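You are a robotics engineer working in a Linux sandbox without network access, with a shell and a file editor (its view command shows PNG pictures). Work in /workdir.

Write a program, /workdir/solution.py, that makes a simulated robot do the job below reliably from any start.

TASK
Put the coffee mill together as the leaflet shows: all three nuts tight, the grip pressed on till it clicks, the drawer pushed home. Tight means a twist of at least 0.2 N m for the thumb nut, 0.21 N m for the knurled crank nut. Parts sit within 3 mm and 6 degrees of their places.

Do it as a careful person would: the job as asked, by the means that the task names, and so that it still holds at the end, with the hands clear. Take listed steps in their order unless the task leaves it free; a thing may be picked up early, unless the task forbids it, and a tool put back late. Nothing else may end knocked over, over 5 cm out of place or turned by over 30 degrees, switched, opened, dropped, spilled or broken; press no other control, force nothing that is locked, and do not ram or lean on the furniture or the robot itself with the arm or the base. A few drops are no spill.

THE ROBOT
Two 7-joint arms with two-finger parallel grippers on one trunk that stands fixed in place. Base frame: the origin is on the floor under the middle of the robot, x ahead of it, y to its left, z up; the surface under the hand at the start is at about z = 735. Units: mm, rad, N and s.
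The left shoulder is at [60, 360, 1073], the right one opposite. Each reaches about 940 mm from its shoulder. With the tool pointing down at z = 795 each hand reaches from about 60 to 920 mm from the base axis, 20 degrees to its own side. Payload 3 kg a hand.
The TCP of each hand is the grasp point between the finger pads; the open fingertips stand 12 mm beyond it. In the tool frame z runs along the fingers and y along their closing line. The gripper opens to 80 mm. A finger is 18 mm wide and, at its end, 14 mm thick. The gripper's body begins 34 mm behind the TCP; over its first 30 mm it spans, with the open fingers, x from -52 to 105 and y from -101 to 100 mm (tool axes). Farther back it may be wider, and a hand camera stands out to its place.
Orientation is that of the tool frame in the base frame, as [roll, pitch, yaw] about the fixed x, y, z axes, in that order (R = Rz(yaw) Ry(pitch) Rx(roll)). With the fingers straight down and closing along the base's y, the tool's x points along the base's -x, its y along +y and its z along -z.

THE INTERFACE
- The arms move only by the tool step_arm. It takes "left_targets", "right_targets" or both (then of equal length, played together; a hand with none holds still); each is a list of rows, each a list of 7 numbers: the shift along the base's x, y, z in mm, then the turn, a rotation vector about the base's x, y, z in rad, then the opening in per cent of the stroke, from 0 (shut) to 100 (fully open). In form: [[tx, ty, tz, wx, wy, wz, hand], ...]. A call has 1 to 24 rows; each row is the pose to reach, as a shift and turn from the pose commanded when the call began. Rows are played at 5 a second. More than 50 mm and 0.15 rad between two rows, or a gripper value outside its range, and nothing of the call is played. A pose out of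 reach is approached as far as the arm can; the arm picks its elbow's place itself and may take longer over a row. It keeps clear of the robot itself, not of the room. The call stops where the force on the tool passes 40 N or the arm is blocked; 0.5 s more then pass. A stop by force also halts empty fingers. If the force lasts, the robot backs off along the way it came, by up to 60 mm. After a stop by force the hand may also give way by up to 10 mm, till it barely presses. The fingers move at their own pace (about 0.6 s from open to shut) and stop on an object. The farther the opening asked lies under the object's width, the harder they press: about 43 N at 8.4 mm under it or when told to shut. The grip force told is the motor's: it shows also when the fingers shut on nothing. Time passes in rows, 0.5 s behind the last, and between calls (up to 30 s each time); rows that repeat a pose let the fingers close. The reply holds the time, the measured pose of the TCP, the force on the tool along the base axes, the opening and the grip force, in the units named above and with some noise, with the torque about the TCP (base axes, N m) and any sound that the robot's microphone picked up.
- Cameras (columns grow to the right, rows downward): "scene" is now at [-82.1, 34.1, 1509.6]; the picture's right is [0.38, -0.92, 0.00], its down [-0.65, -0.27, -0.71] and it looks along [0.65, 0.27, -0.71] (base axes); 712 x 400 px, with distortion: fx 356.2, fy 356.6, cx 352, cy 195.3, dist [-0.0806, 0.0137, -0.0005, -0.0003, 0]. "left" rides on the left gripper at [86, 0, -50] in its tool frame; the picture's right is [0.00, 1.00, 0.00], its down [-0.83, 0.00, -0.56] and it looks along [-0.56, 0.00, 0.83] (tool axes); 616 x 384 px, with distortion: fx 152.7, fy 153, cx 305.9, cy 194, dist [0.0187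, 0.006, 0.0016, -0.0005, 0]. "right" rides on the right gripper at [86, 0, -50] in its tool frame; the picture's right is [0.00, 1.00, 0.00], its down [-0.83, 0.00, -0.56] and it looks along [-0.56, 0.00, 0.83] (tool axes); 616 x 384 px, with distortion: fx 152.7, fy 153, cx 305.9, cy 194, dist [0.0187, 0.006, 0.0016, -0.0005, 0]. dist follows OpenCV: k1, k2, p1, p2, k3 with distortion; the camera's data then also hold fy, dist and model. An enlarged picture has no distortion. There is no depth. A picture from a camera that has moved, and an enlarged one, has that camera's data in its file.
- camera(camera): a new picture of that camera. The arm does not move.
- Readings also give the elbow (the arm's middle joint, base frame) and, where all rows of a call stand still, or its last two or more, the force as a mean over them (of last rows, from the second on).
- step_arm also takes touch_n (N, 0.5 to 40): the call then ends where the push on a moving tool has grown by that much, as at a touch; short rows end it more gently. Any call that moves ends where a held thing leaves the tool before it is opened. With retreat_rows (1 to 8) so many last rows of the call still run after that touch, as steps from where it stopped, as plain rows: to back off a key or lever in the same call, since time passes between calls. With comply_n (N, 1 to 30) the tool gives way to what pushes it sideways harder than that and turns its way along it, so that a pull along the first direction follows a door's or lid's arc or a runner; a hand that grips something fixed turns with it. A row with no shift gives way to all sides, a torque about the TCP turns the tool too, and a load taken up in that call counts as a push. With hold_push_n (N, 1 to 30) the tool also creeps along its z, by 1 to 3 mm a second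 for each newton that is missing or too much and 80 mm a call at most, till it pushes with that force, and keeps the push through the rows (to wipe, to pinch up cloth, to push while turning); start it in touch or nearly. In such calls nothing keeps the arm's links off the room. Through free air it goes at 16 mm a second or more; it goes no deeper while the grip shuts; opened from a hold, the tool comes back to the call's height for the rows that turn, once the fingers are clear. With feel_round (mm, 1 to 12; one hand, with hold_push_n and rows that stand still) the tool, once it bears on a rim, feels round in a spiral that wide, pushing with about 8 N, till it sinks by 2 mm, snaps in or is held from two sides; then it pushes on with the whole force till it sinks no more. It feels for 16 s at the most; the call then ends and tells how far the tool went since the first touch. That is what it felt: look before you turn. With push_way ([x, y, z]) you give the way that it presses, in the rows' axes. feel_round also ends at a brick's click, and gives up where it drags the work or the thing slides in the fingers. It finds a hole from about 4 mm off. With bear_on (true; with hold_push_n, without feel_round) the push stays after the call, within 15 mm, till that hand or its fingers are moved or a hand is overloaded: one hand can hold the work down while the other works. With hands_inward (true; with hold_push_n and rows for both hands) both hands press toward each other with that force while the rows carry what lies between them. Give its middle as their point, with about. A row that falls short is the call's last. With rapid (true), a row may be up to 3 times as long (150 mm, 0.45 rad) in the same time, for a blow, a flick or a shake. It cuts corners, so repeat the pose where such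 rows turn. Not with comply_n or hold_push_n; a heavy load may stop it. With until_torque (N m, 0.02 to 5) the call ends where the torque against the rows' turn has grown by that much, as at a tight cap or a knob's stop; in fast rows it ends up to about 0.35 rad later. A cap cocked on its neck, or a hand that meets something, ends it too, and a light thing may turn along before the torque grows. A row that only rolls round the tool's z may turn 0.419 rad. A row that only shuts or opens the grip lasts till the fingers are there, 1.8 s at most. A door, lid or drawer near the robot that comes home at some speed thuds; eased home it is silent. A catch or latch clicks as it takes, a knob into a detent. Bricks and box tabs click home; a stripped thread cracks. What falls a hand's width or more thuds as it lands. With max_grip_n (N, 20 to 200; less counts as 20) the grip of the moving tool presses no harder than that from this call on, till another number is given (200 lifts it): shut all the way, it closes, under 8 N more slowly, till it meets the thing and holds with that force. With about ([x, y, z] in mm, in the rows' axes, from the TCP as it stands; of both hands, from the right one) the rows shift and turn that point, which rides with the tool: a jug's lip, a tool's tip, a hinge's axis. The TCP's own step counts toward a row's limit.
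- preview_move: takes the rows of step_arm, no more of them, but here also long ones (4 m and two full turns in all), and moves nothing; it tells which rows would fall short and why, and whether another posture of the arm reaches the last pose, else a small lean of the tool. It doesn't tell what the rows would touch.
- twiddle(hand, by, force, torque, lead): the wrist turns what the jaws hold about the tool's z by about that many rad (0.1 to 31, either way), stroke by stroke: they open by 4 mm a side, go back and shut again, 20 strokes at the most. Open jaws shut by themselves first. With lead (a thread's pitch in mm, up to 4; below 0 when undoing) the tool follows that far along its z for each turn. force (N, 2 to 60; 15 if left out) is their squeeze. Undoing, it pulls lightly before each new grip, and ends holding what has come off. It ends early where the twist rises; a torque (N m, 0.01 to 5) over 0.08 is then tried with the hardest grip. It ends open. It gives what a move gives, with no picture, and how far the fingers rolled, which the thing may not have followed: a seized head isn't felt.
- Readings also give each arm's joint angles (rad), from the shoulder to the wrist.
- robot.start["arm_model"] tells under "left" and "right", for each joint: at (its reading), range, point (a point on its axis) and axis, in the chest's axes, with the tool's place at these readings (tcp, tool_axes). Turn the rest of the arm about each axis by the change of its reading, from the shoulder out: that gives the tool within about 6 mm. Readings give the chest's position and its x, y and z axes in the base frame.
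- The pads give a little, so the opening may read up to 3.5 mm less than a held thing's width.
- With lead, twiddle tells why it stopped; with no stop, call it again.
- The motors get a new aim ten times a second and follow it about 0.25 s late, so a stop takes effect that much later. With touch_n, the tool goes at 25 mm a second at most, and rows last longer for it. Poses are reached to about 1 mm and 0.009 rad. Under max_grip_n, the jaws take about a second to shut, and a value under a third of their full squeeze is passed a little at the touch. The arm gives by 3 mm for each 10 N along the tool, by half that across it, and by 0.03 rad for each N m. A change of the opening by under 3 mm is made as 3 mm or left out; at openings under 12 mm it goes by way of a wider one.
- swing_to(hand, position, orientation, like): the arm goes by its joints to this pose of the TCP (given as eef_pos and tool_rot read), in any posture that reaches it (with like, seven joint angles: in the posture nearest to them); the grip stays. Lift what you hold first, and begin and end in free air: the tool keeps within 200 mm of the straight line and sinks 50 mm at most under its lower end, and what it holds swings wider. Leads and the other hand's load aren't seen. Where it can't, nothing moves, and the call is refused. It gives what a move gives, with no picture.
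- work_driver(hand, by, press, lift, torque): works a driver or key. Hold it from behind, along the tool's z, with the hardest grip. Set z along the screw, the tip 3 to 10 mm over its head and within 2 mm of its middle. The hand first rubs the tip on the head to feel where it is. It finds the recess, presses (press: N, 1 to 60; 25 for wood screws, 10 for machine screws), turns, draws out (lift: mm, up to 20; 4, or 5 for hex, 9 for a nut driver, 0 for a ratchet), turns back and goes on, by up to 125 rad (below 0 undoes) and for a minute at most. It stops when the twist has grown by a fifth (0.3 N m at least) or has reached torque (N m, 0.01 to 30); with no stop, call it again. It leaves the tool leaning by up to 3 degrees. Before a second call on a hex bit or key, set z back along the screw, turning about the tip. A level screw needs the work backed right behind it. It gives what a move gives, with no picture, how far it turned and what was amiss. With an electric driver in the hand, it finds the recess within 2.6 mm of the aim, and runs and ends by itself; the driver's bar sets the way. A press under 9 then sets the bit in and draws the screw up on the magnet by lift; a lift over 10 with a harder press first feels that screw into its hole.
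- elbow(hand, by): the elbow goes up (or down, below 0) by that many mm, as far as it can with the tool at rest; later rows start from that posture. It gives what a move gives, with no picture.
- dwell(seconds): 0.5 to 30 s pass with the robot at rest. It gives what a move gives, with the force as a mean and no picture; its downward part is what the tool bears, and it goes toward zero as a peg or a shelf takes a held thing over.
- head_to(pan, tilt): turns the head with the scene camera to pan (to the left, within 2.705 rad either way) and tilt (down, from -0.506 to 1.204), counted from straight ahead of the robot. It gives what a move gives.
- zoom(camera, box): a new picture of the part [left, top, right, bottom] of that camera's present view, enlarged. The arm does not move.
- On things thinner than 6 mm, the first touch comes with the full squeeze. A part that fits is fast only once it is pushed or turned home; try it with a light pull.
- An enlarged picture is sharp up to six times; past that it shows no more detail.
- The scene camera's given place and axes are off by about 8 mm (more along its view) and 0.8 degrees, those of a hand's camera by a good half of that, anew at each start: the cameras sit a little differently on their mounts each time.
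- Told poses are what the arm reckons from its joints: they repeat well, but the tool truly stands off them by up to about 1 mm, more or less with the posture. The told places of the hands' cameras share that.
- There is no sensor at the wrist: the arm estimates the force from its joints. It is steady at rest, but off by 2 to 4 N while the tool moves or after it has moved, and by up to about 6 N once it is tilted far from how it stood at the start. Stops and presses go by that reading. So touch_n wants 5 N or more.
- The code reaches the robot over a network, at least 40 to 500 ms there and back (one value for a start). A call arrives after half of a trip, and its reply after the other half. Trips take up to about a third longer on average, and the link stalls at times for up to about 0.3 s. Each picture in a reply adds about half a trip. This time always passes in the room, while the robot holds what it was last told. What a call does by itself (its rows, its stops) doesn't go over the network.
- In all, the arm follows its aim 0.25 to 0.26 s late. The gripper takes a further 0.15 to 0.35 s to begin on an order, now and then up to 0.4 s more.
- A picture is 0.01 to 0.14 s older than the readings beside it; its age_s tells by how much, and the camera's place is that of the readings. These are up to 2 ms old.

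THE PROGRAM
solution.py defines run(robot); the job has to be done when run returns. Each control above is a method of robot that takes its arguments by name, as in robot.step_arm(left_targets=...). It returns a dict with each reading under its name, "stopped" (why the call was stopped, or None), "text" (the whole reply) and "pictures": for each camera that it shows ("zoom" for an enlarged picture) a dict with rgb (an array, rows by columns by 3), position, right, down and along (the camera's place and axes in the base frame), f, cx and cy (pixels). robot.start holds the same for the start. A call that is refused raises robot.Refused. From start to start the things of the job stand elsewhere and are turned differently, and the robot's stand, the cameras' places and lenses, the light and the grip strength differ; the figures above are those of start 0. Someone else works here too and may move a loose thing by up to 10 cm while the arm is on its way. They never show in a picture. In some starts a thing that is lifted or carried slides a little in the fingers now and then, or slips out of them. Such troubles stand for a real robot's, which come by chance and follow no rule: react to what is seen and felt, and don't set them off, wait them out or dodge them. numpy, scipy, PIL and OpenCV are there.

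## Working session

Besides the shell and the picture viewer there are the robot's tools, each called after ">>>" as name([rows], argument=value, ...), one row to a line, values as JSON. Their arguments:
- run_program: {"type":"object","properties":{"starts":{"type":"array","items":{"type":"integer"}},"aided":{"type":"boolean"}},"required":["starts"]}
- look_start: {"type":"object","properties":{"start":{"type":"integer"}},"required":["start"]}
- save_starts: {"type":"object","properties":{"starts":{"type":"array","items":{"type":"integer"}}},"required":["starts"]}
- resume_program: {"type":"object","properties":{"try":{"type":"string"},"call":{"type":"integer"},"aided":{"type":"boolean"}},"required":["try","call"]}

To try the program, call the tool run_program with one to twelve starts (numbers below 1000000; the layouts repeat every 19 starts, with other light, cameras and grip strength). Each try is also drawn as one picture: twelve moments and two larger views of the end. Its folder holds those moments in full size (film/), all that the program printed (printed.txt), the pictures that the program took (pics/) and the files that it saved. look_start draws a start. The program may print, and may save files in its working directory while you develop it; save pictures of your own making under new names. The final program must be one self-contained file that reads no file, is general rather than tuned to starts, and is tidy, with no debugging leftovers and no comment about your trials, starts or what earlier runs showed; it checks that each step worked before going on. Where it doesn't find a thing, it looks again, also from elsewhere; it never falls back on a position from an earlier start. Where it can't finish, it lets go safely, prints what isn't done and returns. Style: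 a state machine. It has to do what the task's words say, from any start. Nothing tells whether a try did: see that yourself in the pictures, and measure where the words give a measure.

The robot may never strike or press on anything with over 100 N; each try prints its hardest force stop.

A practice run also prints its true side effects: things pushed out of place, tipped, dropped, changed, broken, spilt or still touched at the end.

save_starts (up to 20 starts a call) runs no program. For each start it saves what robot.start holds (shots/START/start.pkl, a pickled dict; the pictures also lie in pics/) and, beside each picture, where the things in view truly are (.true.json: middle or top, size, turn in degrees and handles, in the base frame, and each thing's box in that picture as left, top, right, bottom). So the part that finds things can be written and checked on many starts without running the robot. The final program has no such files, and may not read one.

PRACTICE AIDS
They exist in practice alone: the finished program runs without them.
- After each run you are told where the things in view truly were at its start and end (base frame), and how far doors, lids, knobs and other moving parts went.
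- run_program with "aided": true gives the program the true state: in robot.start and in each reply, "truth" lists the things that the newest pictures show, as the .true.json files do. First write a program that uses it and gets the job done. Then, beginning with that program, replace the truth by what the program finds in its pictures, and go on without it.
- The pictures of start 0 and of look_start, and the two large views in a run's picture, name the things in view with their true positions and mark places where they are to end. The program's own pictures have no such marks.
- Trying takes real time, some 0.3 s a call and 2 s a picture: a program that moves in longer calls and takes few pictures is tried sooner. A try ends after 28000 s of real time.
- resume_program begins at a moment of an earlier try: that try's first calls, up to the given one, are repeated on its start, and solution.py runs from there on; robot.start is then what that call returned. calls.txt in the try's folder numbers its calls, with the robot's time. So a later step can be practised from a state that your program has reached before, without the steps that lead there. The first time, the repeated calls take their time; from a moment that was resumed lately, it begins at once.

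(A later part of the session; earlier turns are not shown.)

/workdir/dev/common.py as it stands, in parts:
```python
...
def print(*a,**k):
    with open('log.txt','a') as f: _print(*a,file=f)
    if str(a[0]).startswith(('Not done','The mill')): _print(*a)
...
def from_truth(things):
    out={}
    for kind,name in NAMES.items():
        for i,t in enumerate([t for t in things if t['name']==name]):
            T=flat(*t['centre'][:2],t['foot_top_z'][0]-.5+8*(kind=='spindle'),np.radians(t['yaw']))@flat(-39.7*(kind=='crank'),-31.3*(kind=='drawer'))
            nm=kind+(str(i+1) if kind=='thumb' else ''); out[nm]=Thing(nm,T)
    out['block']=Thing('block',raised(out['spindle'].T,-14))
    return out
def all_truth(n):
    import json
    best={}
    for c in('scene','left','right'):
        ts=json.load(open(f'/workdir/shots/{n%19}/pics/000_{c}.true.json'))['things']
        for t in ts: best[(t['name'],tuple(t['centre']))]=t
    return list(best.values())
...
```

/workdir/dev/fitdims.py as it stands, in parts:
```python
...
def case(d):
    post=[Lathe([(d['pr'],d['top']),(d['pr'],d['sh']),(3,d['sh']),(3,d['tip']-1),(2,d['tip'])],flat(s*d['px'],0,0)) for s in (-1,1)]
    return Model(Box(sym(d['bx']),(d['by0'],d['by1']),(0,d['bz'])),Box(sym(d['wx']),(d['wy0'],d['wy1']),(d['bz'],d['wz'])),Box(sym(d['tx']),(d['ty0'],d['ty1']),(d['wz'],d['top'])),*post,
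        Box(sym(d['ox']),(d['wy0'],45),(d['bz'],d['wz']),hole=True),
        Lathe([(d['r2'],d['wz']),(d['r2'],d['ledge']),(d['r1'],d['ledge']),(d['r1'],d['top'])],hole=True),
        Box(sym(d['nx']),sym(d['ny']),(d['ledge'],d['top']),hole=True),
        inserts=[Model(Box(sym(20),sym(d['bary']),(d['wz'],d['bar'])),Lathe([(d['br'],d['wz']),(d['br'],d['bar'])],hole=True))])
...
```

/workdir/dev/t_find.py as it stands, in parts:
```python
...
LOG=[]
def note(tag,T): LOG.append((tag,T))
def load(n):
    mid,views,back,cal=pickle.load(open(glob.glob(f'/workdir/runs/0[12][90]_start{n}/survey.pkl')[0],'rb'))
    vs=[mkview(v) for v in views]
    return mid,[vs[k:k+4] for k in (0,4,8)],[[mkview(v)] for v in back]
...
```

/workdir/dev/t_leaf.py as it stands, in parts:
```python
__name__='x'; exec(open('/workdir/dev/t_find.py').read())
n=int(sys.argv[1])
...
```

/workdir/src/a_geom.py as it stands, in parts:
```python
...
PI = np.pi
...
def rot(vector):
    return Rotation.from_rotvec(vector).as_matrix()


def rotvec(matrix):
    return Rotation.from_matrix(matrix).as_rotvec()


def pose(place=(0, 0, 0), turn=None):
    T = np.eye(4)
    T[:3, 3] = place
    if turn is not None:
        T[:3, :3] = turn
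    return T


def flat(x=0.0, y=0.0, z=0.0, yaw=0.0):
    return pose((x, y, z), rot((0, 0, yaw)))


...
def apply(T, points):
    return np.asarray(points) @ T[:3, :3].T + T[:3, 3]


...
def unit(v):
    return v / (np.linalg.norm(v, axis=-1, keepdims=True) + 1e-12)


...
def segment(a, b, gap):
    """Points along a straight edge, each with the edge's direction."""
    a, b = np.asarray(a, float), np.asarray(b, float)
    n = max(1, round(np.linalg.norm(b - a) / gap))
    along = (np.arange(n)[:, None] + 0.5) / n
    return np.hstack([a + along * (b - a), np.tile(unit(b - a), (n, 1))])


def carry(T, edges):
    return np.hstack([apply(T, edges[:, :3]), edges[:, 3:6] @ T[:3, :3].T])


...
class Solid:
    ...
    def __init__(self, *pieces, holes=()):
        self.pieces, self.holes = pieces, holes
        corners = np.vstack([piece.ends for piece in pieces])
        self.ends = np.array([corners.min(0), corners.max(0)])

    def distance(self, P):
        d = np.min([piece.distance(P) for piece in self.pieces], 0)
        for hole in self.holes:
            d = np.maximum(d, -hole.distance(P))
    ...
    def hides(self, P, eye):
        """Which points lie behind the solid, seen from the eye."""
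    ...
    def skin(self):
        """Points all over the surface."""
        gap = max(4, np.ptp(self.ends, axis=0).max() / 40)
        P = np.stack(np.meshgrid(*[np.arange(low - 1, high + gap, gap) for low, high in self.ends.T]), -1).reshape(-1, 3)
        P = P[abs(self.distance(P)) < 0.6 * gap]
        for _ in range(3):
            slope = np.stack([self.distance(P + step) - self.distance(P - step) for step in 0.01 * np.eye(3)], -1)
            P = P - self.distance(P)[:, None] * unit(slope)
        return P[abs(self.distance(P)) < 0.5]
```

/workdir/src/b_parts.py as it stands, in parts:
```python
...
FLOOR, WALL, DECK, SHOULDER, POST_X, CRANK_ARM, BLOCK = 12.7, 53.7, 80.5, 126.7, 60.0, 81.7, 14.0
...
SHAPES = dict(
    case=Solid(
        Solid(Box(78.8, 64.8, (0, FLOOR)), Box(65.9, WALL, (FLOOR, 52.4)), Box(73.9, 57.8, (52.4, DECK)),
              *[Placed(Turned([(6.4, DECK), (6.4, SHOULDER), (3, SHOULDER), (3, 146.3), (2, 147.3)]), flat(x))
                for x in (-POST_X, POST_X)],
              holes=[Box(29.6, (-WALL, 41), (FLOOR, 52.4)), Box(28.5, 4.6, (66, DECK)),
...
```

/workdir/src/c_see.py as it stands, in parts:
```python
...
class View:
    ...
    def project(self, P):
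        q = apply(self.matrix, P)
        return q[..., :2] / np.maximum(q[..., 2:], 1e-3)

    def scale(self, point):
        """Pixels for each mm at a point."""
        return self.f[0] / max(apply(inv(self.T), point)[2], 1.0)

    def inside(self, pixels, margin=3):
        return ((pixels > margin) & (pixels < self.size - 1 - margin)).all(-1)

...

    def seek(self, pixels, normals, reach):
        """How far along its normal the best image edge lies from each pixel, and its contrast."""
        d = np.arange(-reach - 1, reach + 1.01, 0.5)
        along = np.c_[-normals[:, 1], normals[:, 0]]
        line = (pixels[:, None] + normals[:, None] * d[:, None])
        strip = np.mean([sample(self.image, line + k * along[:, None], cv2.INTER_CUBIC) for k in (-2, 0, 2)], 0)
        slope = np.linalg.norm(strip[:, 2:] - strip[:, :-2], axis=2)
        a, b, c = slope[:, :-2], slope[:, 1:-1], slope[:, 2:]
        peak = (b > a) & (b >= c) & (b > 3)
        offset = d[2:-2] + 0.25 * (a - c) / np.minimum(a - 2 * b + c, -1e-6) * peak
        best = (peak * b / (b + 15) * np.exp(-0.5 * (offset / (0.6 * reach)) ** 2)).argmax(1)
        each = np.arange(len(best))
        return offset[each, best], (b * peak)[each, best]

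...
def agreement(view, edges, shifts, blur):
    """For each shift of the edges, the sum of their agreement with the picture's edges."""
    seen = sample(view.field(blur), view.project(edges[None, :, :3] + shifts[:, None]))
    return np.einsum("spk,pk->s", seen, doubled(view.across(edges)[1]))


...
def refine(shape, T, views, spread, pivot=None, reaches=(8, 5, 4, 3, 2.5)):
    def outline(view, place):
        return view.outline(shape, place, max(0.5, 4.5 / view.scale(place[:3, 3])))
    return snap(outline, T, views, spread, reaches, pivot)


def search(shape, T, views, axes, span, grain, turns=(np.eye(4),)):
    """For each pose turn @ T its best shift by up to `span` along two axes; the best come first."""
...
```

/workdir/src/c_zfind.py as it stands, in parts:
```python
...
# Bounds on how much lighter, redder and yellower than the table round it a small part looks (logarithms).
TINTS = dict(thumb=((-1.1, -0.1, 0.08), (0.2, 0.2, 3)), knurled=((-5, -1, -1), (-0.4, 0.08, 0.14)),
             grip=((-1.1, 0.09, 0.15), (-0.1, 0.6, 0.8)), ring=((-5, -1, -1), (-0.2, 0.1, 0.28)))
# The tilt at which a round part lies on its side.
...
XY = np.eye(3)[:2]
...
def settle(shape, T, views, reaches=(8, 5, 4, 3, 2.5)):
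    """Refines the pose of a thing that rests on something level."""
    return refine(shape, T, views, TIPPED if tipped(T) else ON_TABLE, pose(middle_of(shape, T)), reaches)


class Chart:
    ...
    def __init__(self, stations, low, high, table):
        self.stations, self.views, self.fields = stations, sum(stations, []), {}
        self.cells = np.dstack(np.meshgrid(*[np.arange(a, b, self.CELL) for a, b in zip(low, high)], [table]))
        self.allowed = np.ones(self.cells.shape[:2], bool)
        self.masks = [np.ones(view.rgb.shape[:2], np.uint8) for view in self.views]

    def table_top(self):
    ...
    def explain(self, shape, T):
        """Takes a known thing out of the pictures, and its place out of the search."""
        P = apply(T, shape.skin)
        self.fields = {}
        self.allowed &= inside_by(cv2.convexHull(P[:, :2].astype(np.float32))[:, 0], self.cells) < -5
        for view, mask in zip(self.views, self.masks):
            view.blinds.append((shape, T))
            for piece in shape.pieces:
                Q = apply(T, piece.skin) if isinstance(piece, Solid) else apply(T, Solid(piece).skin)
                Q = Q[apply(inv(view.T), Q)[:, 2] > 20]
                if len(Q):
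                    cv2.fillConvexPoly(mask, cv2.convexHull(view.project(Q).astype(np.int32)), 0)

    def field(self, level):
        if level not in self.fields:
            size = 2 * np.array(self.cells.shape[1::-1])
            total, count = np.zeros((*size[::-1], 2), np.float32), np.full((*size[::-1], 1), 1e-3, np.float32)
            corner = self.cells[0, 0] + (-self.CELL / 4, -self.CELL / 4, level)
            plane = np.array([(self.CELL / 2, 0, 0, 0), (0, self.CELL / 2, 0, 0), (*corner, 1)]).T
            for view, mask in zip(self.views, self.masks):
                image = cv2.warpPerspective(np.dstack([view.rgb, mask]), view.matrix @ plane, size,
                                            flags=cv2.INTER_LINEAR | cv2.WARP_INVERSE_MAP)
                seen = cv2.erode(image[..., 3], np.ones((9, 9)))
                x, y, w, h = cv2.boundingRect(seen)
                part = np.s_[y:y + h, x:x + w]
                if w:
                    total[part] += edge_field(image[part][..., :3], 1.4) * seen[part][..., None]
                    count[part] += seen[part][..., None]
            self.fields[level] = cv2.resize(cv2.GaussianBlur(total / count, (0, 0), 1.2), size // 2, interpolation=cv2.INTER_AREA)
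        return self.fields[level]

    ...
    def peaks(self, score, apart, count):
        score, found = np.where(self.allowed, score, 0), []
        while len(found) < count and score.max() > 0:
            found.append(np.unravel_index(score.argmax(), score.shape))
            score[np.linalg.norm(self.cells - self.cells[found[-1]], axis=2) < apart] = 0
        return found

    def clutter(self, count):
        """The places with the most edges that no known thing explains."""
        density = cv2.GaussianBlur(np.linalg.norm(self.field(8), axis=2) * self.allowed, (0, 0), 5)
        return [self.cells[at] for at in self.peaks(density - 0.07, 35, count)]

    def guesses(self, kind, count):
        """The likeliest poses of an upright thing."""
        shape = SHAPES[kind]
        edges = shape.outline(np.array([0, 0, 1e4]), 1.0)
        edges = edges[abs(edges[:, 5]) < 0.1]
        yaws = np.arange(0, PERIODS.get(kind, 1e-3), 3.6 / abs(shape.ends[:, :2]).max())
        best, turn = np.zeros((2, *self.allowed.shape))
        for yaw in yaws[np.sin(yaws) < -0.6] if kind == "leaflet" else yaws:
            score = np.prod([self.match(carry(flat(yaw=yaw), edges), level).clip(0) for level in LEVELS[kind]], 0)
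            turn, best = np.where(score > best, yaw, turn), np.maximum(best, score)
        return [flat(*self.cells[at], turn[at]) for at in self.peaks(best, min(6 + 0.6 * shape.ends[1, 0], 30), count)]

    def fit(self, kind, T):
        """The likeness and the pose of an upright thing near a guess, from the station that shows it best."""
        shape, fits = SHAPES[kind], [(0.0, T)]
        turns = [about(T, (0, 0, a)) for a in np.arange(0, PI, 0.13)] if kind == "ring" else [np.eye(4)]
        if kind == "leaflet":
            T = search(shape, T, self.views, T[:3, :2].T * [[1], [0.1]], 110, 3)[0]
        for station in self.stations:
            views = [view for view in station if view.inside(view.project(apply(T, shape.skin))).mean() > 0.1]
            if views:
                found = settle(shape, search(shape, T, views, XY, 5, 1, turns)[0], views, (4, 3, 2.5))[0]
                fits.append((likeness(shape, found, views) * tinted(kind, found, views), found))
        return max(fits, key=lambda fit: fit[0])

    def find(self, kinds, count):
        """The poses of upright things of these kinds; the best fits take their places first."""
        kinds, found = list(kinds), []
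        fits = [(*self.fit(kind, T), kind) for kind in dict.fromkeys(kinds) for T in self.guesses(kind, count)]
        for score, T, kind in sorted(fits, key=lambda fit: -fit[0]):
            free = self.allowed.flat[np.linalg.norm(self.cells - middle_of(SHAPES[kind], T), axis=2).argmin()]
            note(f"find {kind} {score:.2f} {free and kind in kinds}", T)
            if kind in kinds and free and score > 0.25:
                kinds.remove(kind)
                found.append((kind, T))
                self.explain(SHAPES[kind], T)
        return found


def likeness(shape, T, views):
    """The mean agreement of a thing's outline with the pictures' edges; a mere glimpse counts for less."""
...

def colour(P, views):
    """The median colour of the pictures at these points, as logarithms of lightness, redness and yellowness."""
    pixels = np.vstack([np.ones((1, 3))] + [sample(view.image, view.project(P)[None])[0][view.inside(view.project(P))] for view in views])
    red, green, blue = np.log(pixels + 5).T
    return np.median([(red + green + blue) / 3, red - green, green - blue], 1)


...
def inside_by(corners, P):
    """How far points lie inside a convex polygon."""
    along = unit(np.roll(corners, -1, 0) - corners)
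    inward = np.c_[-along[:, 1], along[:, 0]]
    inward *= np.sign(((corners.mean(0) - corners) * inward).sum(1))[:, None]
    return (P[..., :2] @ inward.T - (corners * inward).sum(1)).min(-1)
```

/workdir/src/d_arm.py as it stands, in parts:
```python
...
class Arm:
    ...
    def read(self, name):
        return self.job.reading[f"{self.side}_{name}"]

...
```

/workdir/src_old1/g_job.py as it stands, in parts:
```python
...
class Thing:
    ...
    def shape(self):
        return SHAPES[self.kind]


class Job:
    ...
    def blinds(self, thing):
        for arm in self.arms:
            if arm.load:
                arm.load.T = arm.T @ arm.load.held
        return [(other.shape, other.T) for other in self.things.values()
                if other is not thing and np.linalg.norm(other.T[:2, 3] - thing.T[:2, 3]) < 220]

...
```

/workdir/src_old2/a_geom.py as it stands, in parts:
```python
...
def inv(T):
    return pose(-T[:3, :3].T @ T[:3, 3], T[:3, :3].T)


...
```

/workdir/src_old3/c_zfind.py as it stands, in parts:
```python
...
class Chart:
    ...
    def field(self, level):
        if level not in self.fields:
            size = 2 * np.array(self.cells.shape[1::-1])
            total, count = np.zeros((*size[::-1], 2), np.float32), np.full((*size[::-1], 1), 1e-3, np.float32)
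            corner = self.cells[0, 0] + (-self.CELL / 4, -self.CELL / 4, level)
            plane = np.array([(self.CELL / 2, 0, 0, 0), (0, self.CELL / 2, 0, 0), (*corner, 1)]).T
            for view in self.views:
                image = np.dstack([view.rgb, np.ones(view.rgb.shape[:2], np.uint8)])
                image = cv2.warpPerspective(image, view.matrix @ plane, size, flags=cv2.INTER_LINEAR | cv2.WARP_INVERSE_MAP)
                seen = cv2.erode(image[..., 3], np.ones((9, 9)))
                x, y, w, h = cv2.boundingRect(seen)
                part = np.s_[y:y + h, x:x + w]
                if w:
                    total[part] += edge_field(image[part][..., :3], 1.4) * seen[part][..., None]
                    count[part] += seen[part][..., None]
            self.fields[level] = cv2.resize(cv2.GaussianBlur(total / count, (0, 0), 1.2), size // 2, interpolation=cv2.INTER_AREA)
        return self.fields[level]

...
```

View /workdir/pics/sv.jpg

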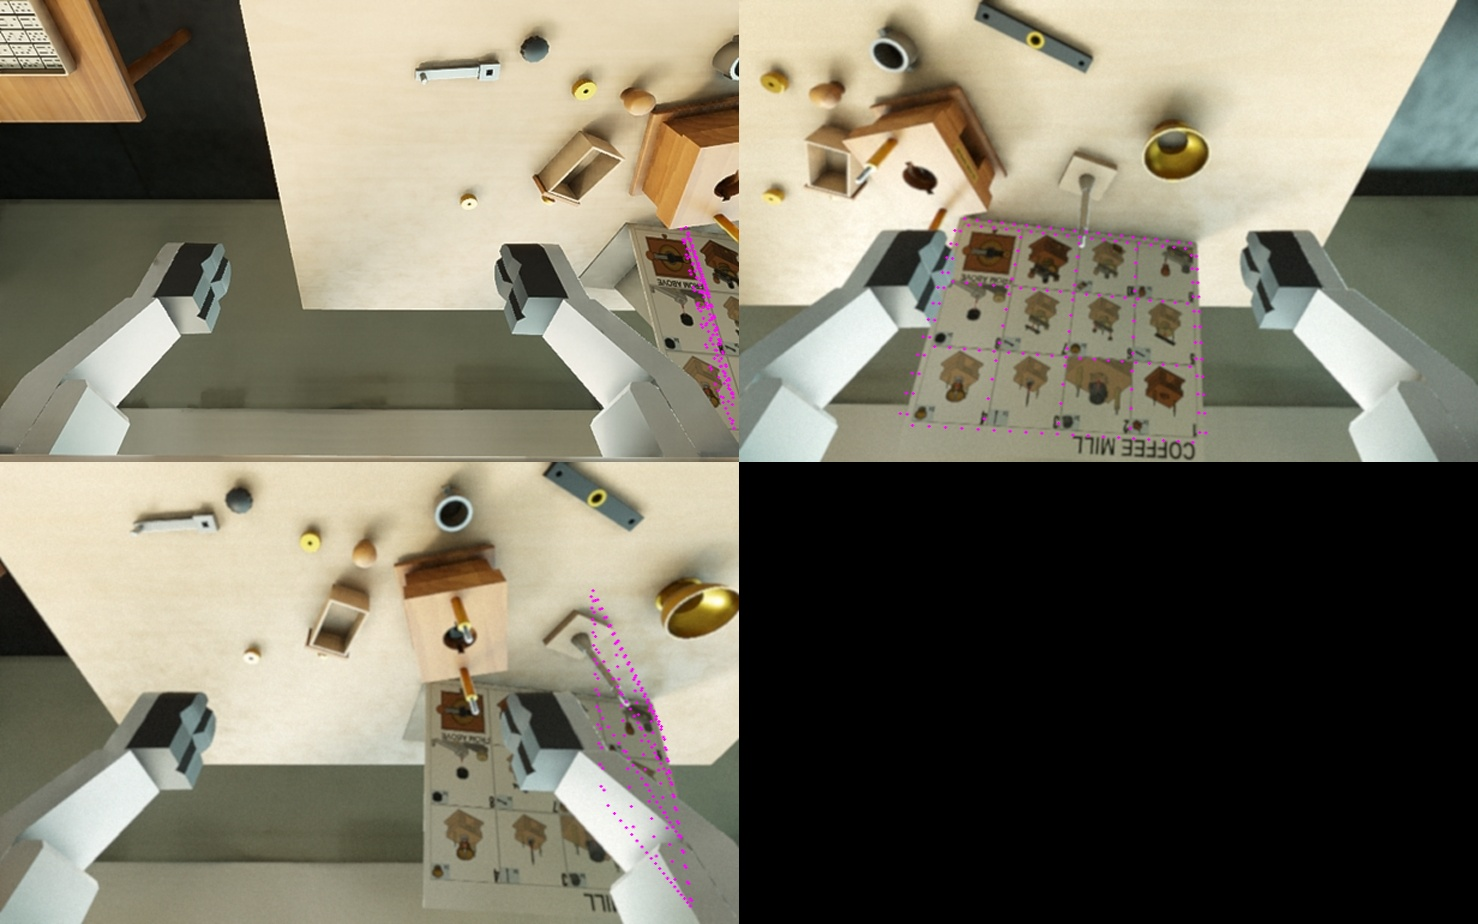

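```bash
cd /workdir && python3 - <<'EOF'
p='/workdir/src/c_zfind.py'; s=open(p).read()
s=s.replace('''        self.masks = [np.ones(view.rgb.shape[:2], np.uint8) for view in self.views]
''','')
old=s[s.index('        P = apply(T, shape.skin)\n        self.fields = {}'):s.index('    def field(self, level):')]
s=s.replace(old,'''        self.fields = {}
        self.allowed &= inside_by(cv2.convexHull(apply(T, shape.skin)[:, :2].astype(np.float32))[:, 0], self.cells) < -5
        for view in self.views:
            view.blinds.append((shape, T))

''')
s=s.replace('''            for view, mask in zip(self.views, self.masks):
                image = cv2.warpPerspective(np.dstack([view.rgb, mask]),''','''            for view in self.views:
                image = cv2.warpPerspective(np.dstack([view.rgb, view.unhidden()]),''')
s=s.replace('''        fits = [(*self.fit(kind, T), kind) for kind in dict.fromkeys(kinds) for T in self.guesses(kind, count)]
''','''        fits = [(*self.fit(kind, T), kind) for kind in dict.fromkeys(kinds) for T in self.guesses(kind, count)]
''')
s=s.replace("if kind in kinds and free and score > 0.25:","if kind in kinds and free and score > (0.33 if kind == \"leaflet\" else 0.5):")
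s=s.replace('''        return [flat(*self.cells[at], turn[at]) for at in self.peaks(best, min(6 + 0.6 * shape.ends[1, 0], 30), count)]''',
'''        found = [flat(*self.cells[at], turn[at]) for at in self.peaks(best, min(6 + 0.6 * shape.ends[1, 0], 30), count)]
        return found + [flat(*spot) for spot in self.clutter(count)] if kind in ("grip", "knurled", "thumb") else found''')
s=s.replace("search(shape, T, views, XY, 5, 1, turns)","search(shape, T, views, XY, 8, 1, turns)")
s=s.replace('''TINTS = dict(thumb=((-1.1, -0.1, 0.08), (0.2, 0.2, 3)), knurled=((-5, -1, -1), (-0.4, 0.08, 0.14)),
             grip=((-1.1, 0.09, 0.15), (-0.1, 0.6, 0.8)), ring=((-5, -1, -1), (-0.2, 0.1, 0.28)))''',
'''TINTS = dict(thumb=((-1.4, -0.15, 0.02), (0.3, 0.24, 3)), knurled=((-5, -1, -1), (-0.4, 0.1, 0.18)),
             grip=((-1.3, 0.08, 0.18), (-0.1, 0.6, 0.8)), ring=((-5, -1, -1), (-0.2, 0.2, 0.25)))''')
s=s.replace('''def colour(P, views):''','''def facing(case, views):
    """The case's pose, turned round if its label and the drawer's opening prove to lie on its other side."""
    lines = [((x, -WALL, 15), (x, -WALL, 47)) for x in (-29.6, 29.6)] + [((x, -WALL, FLOOR), (x, -30, FLOOR)) for x in (-29.6, 29.6)]
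    lines += [((-30, -57.8, z), (30, -57.8, z)) for z in (60, 73)] + [((x, -57.8, 60), (x, -57.8, 73)) for x in (-30, 30)]
    marks = np.vstack([segment(*line, 1.5) for line in lines])
    votes = []
    for T in (case, case @ flat(yaw=PI)):
        votes.append(0)
        for view in views:
            eye = apply(inv(T), view.T[:3, 3])
            E = carry(T, marks[~SHAPES["case"].hides(marks[:, :3] - (0, 0.3, 0), eye)])
            E = E[view.inside(view.project(E[:, :3]))]
            square = -unit(eye - (0, -WALL, 45))[1]
            if len(E) and square > 0.15:
                votes[-1] += square * (agreement(view, E, np.zeros((1, 3)), 1)[0] - 0.2 * len(E))
                note(f"face {len(votes)} {square:.2f} {len(E)} {agreement(view, E, np.zeros((1, 3)), 1)[0]/len(E):.2f}", T)
    return case if votes[0] > votes[1] else case @ flat(yaw=PI)


def colour(P, views):''')
open(p,'w').write(s)

p='/workdir/src/c_see.py'; s=open(p).read()
s=s.replace('''        self.fields = {}

    @property
    def matrix''','''        self.fields, self.mask, self.masked = {}, np.ones(self.rgb.shape[:2], np.uint8), 0

    @property
    def matrix''')
s=s.replace('''    def seek(self, pixels''','''    def unhidden(self):
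        """Ones for the pixels that no blind covers."""
        for solid, place in self.blinds[self.masked:]:
            pixels = self.project(apply(place, solid.skin))
            dots = np.ones_like(self.mask)
            dots[tuple(pixels[self.inside(pixels, 0)].astype(int).T[::-1])] = 0
            size = min(int(solid.mesh * self.scale(apply(place, solid.ends.mean(0)))) + 2, 40)
            self.mask &= cv2.erode(dots, np.ones((size, size)))
        self.masked = len(self.blinds)
        return self.mask

    def seek(self, pixels''')
open(p,'w').write(s)
p='/workdir/src/a_geom.py'; s=open(p).read()
s=s.replace('''        self.ends = np.array([corners.min(0), corners.max(0)])

    def distance(self, P):
        d = np.min(''','''        self.ends = np.array([corners.min(0), corners.max(0)])
        self.mesh = max(4, np.ptp(self.ends, axis=0).max() / 40)

    def distance(self, P):
        d = np.min(''')
s=s.replace('''        gap = max(4, np.ptp(self.ends, axis=0).max() / 40)
        P =''','''        gap = self.mesh
        P =''')
open(p,'w').write(s)
EOF
cat > dev/t_reg.py <<'EOF'
__name__='x'; exec(open('/workdir/dev/t_find.py').read())
for n in map(int,sys.argv[1:]):
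    mid,st,back=load(n); tr=from_truth(all_truth(n)); case=tr['case']; case.T[2,3]=734.5
    s=f'{n} '
    for station in st:
        hand=station[0].blinds[0][1]
        T0=search(case.shape,case.T,station,XY,14,1.5)[0]
        Tc,q0=settle(case.shape,T0,station,(4,3,2.5))
        shift=(Tc-case.T)[:2,3]
        lean=0
        T,share=refine(case.shape,case.T,station,(.7,.7,.7,.002,.012,.002),hand,reaches=(12,8,5,3,2.5))
        lean=rotvec((inv(hand)@T@inv(case.T)@hand)[:3,:3])[1]
        def errs():
            e=[]
            for t in tr.values():
                vs=[v for v in station if v.inside(v.project(apply(t.T,t.shape.skin))).mean()>.1]
                if t.kind in('case','block','spindle','ring') or not vs: continue
                T=settle(t.shape,search(t.shape,t.T,vs,XY,12,1.5)[0],vs,(4,3,2.5))[0]
                if likeness(t.shape,T,vs)>.6: e.append(np.linalg.norm((T-t.T)[:2,3]))
            return f'{np.max(e+[0]):.1f}'
        LOG.clear(); facing(Tc,station); f=' '.join(t[5:] .replace(' ',',') for t,_ in LOG)
        a=errs()
        for v in station: v.T=hand@pose(turn=rot((0,-lean,0)))@inv(hand)@v.T
        s+=f'| {shift.round(1)} q{share:.2f} lean {lean*1000:.0f} err {a}>{errs()} F {f} '
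    print(s,flush=True)
EOF
(python3 dev/t_reg.py 0 1 2 3 4 5 6 7 8 9 > /tmp/a.txt 2>&1 &) ; timeout 560 python3 dev/t_reg.py 10 11 12 13 14 15 16 17 18; sleep 15; cat /tmp/a.txt
```

```text
10 | [0.8 0.6] q0.86 lean 0 err 2.3>2.4 F 2,0.52,156,-0.00 | [-2.9  2.8] q0.74 lean 6 err 6.6>3.3 F 1,0.50,156,0.49 | [-5.8  0.7] q0.78 lean 14 err 9.0>3.8 F  
11 | [-2.3 -1. ] q0.66 lean 5 err 2.5>2.1 F 2,0.69,120,-0.03 2,0.69,137,-0.00 | [0.3 0.4] q0.82 lean 4 err 2.2>7.3 F 1,0.52,95,0.64 1,0.52,156,0.65 | [-1.  -0.6] q0.91 lean 5 err 3.7>2.9 F  
12 | [ 1.3 -0.4] q0.84 lean -1 err 2.0>1.4 F 1,0.74,158,0.65 | [0.4 0.7] q0.90 lean -1 err 0.8>1.0 F  | [-0.7  0.3] q0.95 lean 2 err 2.3>2.2 F 1,0.30,141,0.42 1,0.30,80,0.48 
13 | [0.  0.4] q0.89 lean 0 err 1.5>1.4 F 1,0.32,6,0.87 | [-1.3  0.1] q0.84 lean 4 err 2.1>1.0 F 1,0.34,146,0.38 | [-0.3  0.5] q0.88 lean -0 err 1.4>1.4 F 1,0.43,150,0.47 
14 | [ 0.9 -0.4] q0.86 lean -0 err 1.0>0.9 F 1,0.59,156,0.68 | [-0.1 -1.2] q0.78 lean -0 err 1.1>1.3 F 2,0.55,156,-0.01 | [-0.  -0.4] q0.90 lean -0 err 2.8>2.8 F  
15 | [ 0.3 -0.8] q0.83 lean 0 err 1.4>1.4 F 2,0.60,156,-0.01 | [0.9 0.5] q0.86 lean -1 err 1.9>1.7 F 1,0.49,156,0.59 | [ 0.5 -0.3] q0.93 lean -2 err 2.6>1.7 F  
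16 | [ 0.3 -2.6] q0.78 lean 1 err 9.5>8.9 F 1,0.40,110,0.64 | [ 0.7 -0.7] q0.88 lean -1 err 1.6>1.6 F 1,0.45,155,0.48 | [0.1 0.9] q0.91 lean 1 err 2.2>2.2 F 1,0.54,157,0.59 
17 | [0.3 2.4] q0.88 lean 0 err 4.1>4.0 F  | [-1.3 -4.6] q0.67 lean 0 err 3.1>3.1 F  | [ 1.5 -3.5] q0.80 lean -1 err 7.2>7.4 F 1,0.52,156,0.54 
18 | [1.2 0.8] q0.88 lean -2 err 2.5>2.1 F 1,0.70,157,0.61 | [-1.2  1.5] q0.86 lean 3 err 2.5>1.3 F 2,0.21,141,0.19 | [-0.6  1.2] q0.85 lean 1 err 1.9>1.5 F 1,0.16,130,0.67 
0 | [-0.3 -2. ] q0.89 lean 0 err 1.8>1.8 F 2,0.72,15,-0.13 2,0.72,98,-0.05 | [-0.9  0.2] q0.87 lean 2 err 0.8>0.4 F 1,0.45,42,0.66 1,0.45,151,0.58 | [-1.3  0.7] q0.89 lean 4 err 1.8>2.2 F  
1 | [-0.9 -2.9] q0.83 lean 3 err 2.6>1.9 F 1,0.45,156,0.52 | [-1.3 -0.5] q0.85 lean 1 err 2.5>2.8 F 1,0.66,156,0.65 | [ 0.4 -0.4] q0.85 lean -1 err 2.1>2.1 F 1,0.69,172,0.74 
2 | [ 3.2 -7.6] q0.69 lean -7 err 6.3>7.3 F 2,0.44,156,0.01 | [-1.   0.8] q0.83 lean 1 err 1.3>0.7 F 1,0.62,156,0.59 | [0.1 0.5] q0.90 lean 0 err 1.7>1.6 F  
3 | [-2.4  0.5] q0.88 lean 2 err 1.7>1.4 F  | [-1.6  3.1] q0.82 lean 5 err 5.5>2.8 F 1,0.75,172,0.66 | [-0.5  1.5] q0.86 lean 1 err 3.1>3.1 F 1,0.43,154,0.47 
4 | [-2.4 -2.7] q0.66 lean 6 err 3.8>1.5 F 1,0.38,156,0.53 | [-2.1 -0. ] q0.84 lean 4 err 1.8>0.5 F 2,0.60,156,-0.01 | [-0.6 -1.1] q0.94 lean 1 err 1.7>1.8 F  
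5 | [0.9 4.6] q0.95 lean -1 err 3.9>3.9 F 1,0.35,111,0.46 | [-1.5  1. ] q0.83 lean 4 err 1.4>1.6 F 1,0.49,156,0.42 | [-1.5  0.9] q0.89 lean 4 err 3.3>2.3 F 1,0.53,156,0.57 
6 | [-1.5 -1.7] q0.79 lean 3 err 2.5>1.3 F 2,0.55,156,0.00 | [1.8 0.8] q0.86 lean -2 err 1.8>1.4 F 1,0.60,156,0.67 | [0.4 1. ] q0.90 lean -1 err 2.9>3.0 F  
7 | [ 0.5 -1.8] q0.90 lean 1 err 2.4>2.2 F 1,0.48,156,0.66 | [-0.  1.] q0.83 lean 1 err 1.6>1.4 F 2,0.66,156,-0.02 | [0.4 0.9] q0.90 lean -1 err 2.6>1.8 F  
8 | [1.6 0.2] q0.70 lean -5 err 2.6>1.6 F 1,0.73,33,0.73 1,0.73,35,0.74 | [-0.4 -0.3] q0.90 lean 5 err 1.9>4.3 F 2,0.46,152,-0.02 2,0.46,76,-0.03 | [-0.7  0.9] q0.91 lean 3 err 1.4>1.9 F 1,0.15,117,0.48 1,0.15,58,0.35 
9 | [ 1.3 -1.6] q0.73 lean -1 err 2.7>2.7 F 1,0.33,150,0.50 | [0.2 0.8] q0.84 lean 2 err 1.2>1.5 F 2,0.65,47,-0.08 2,0.65,172,-0.03 | [-0.3  0.8] q0.88 lean 0 err 3.2>3.0 F  
```

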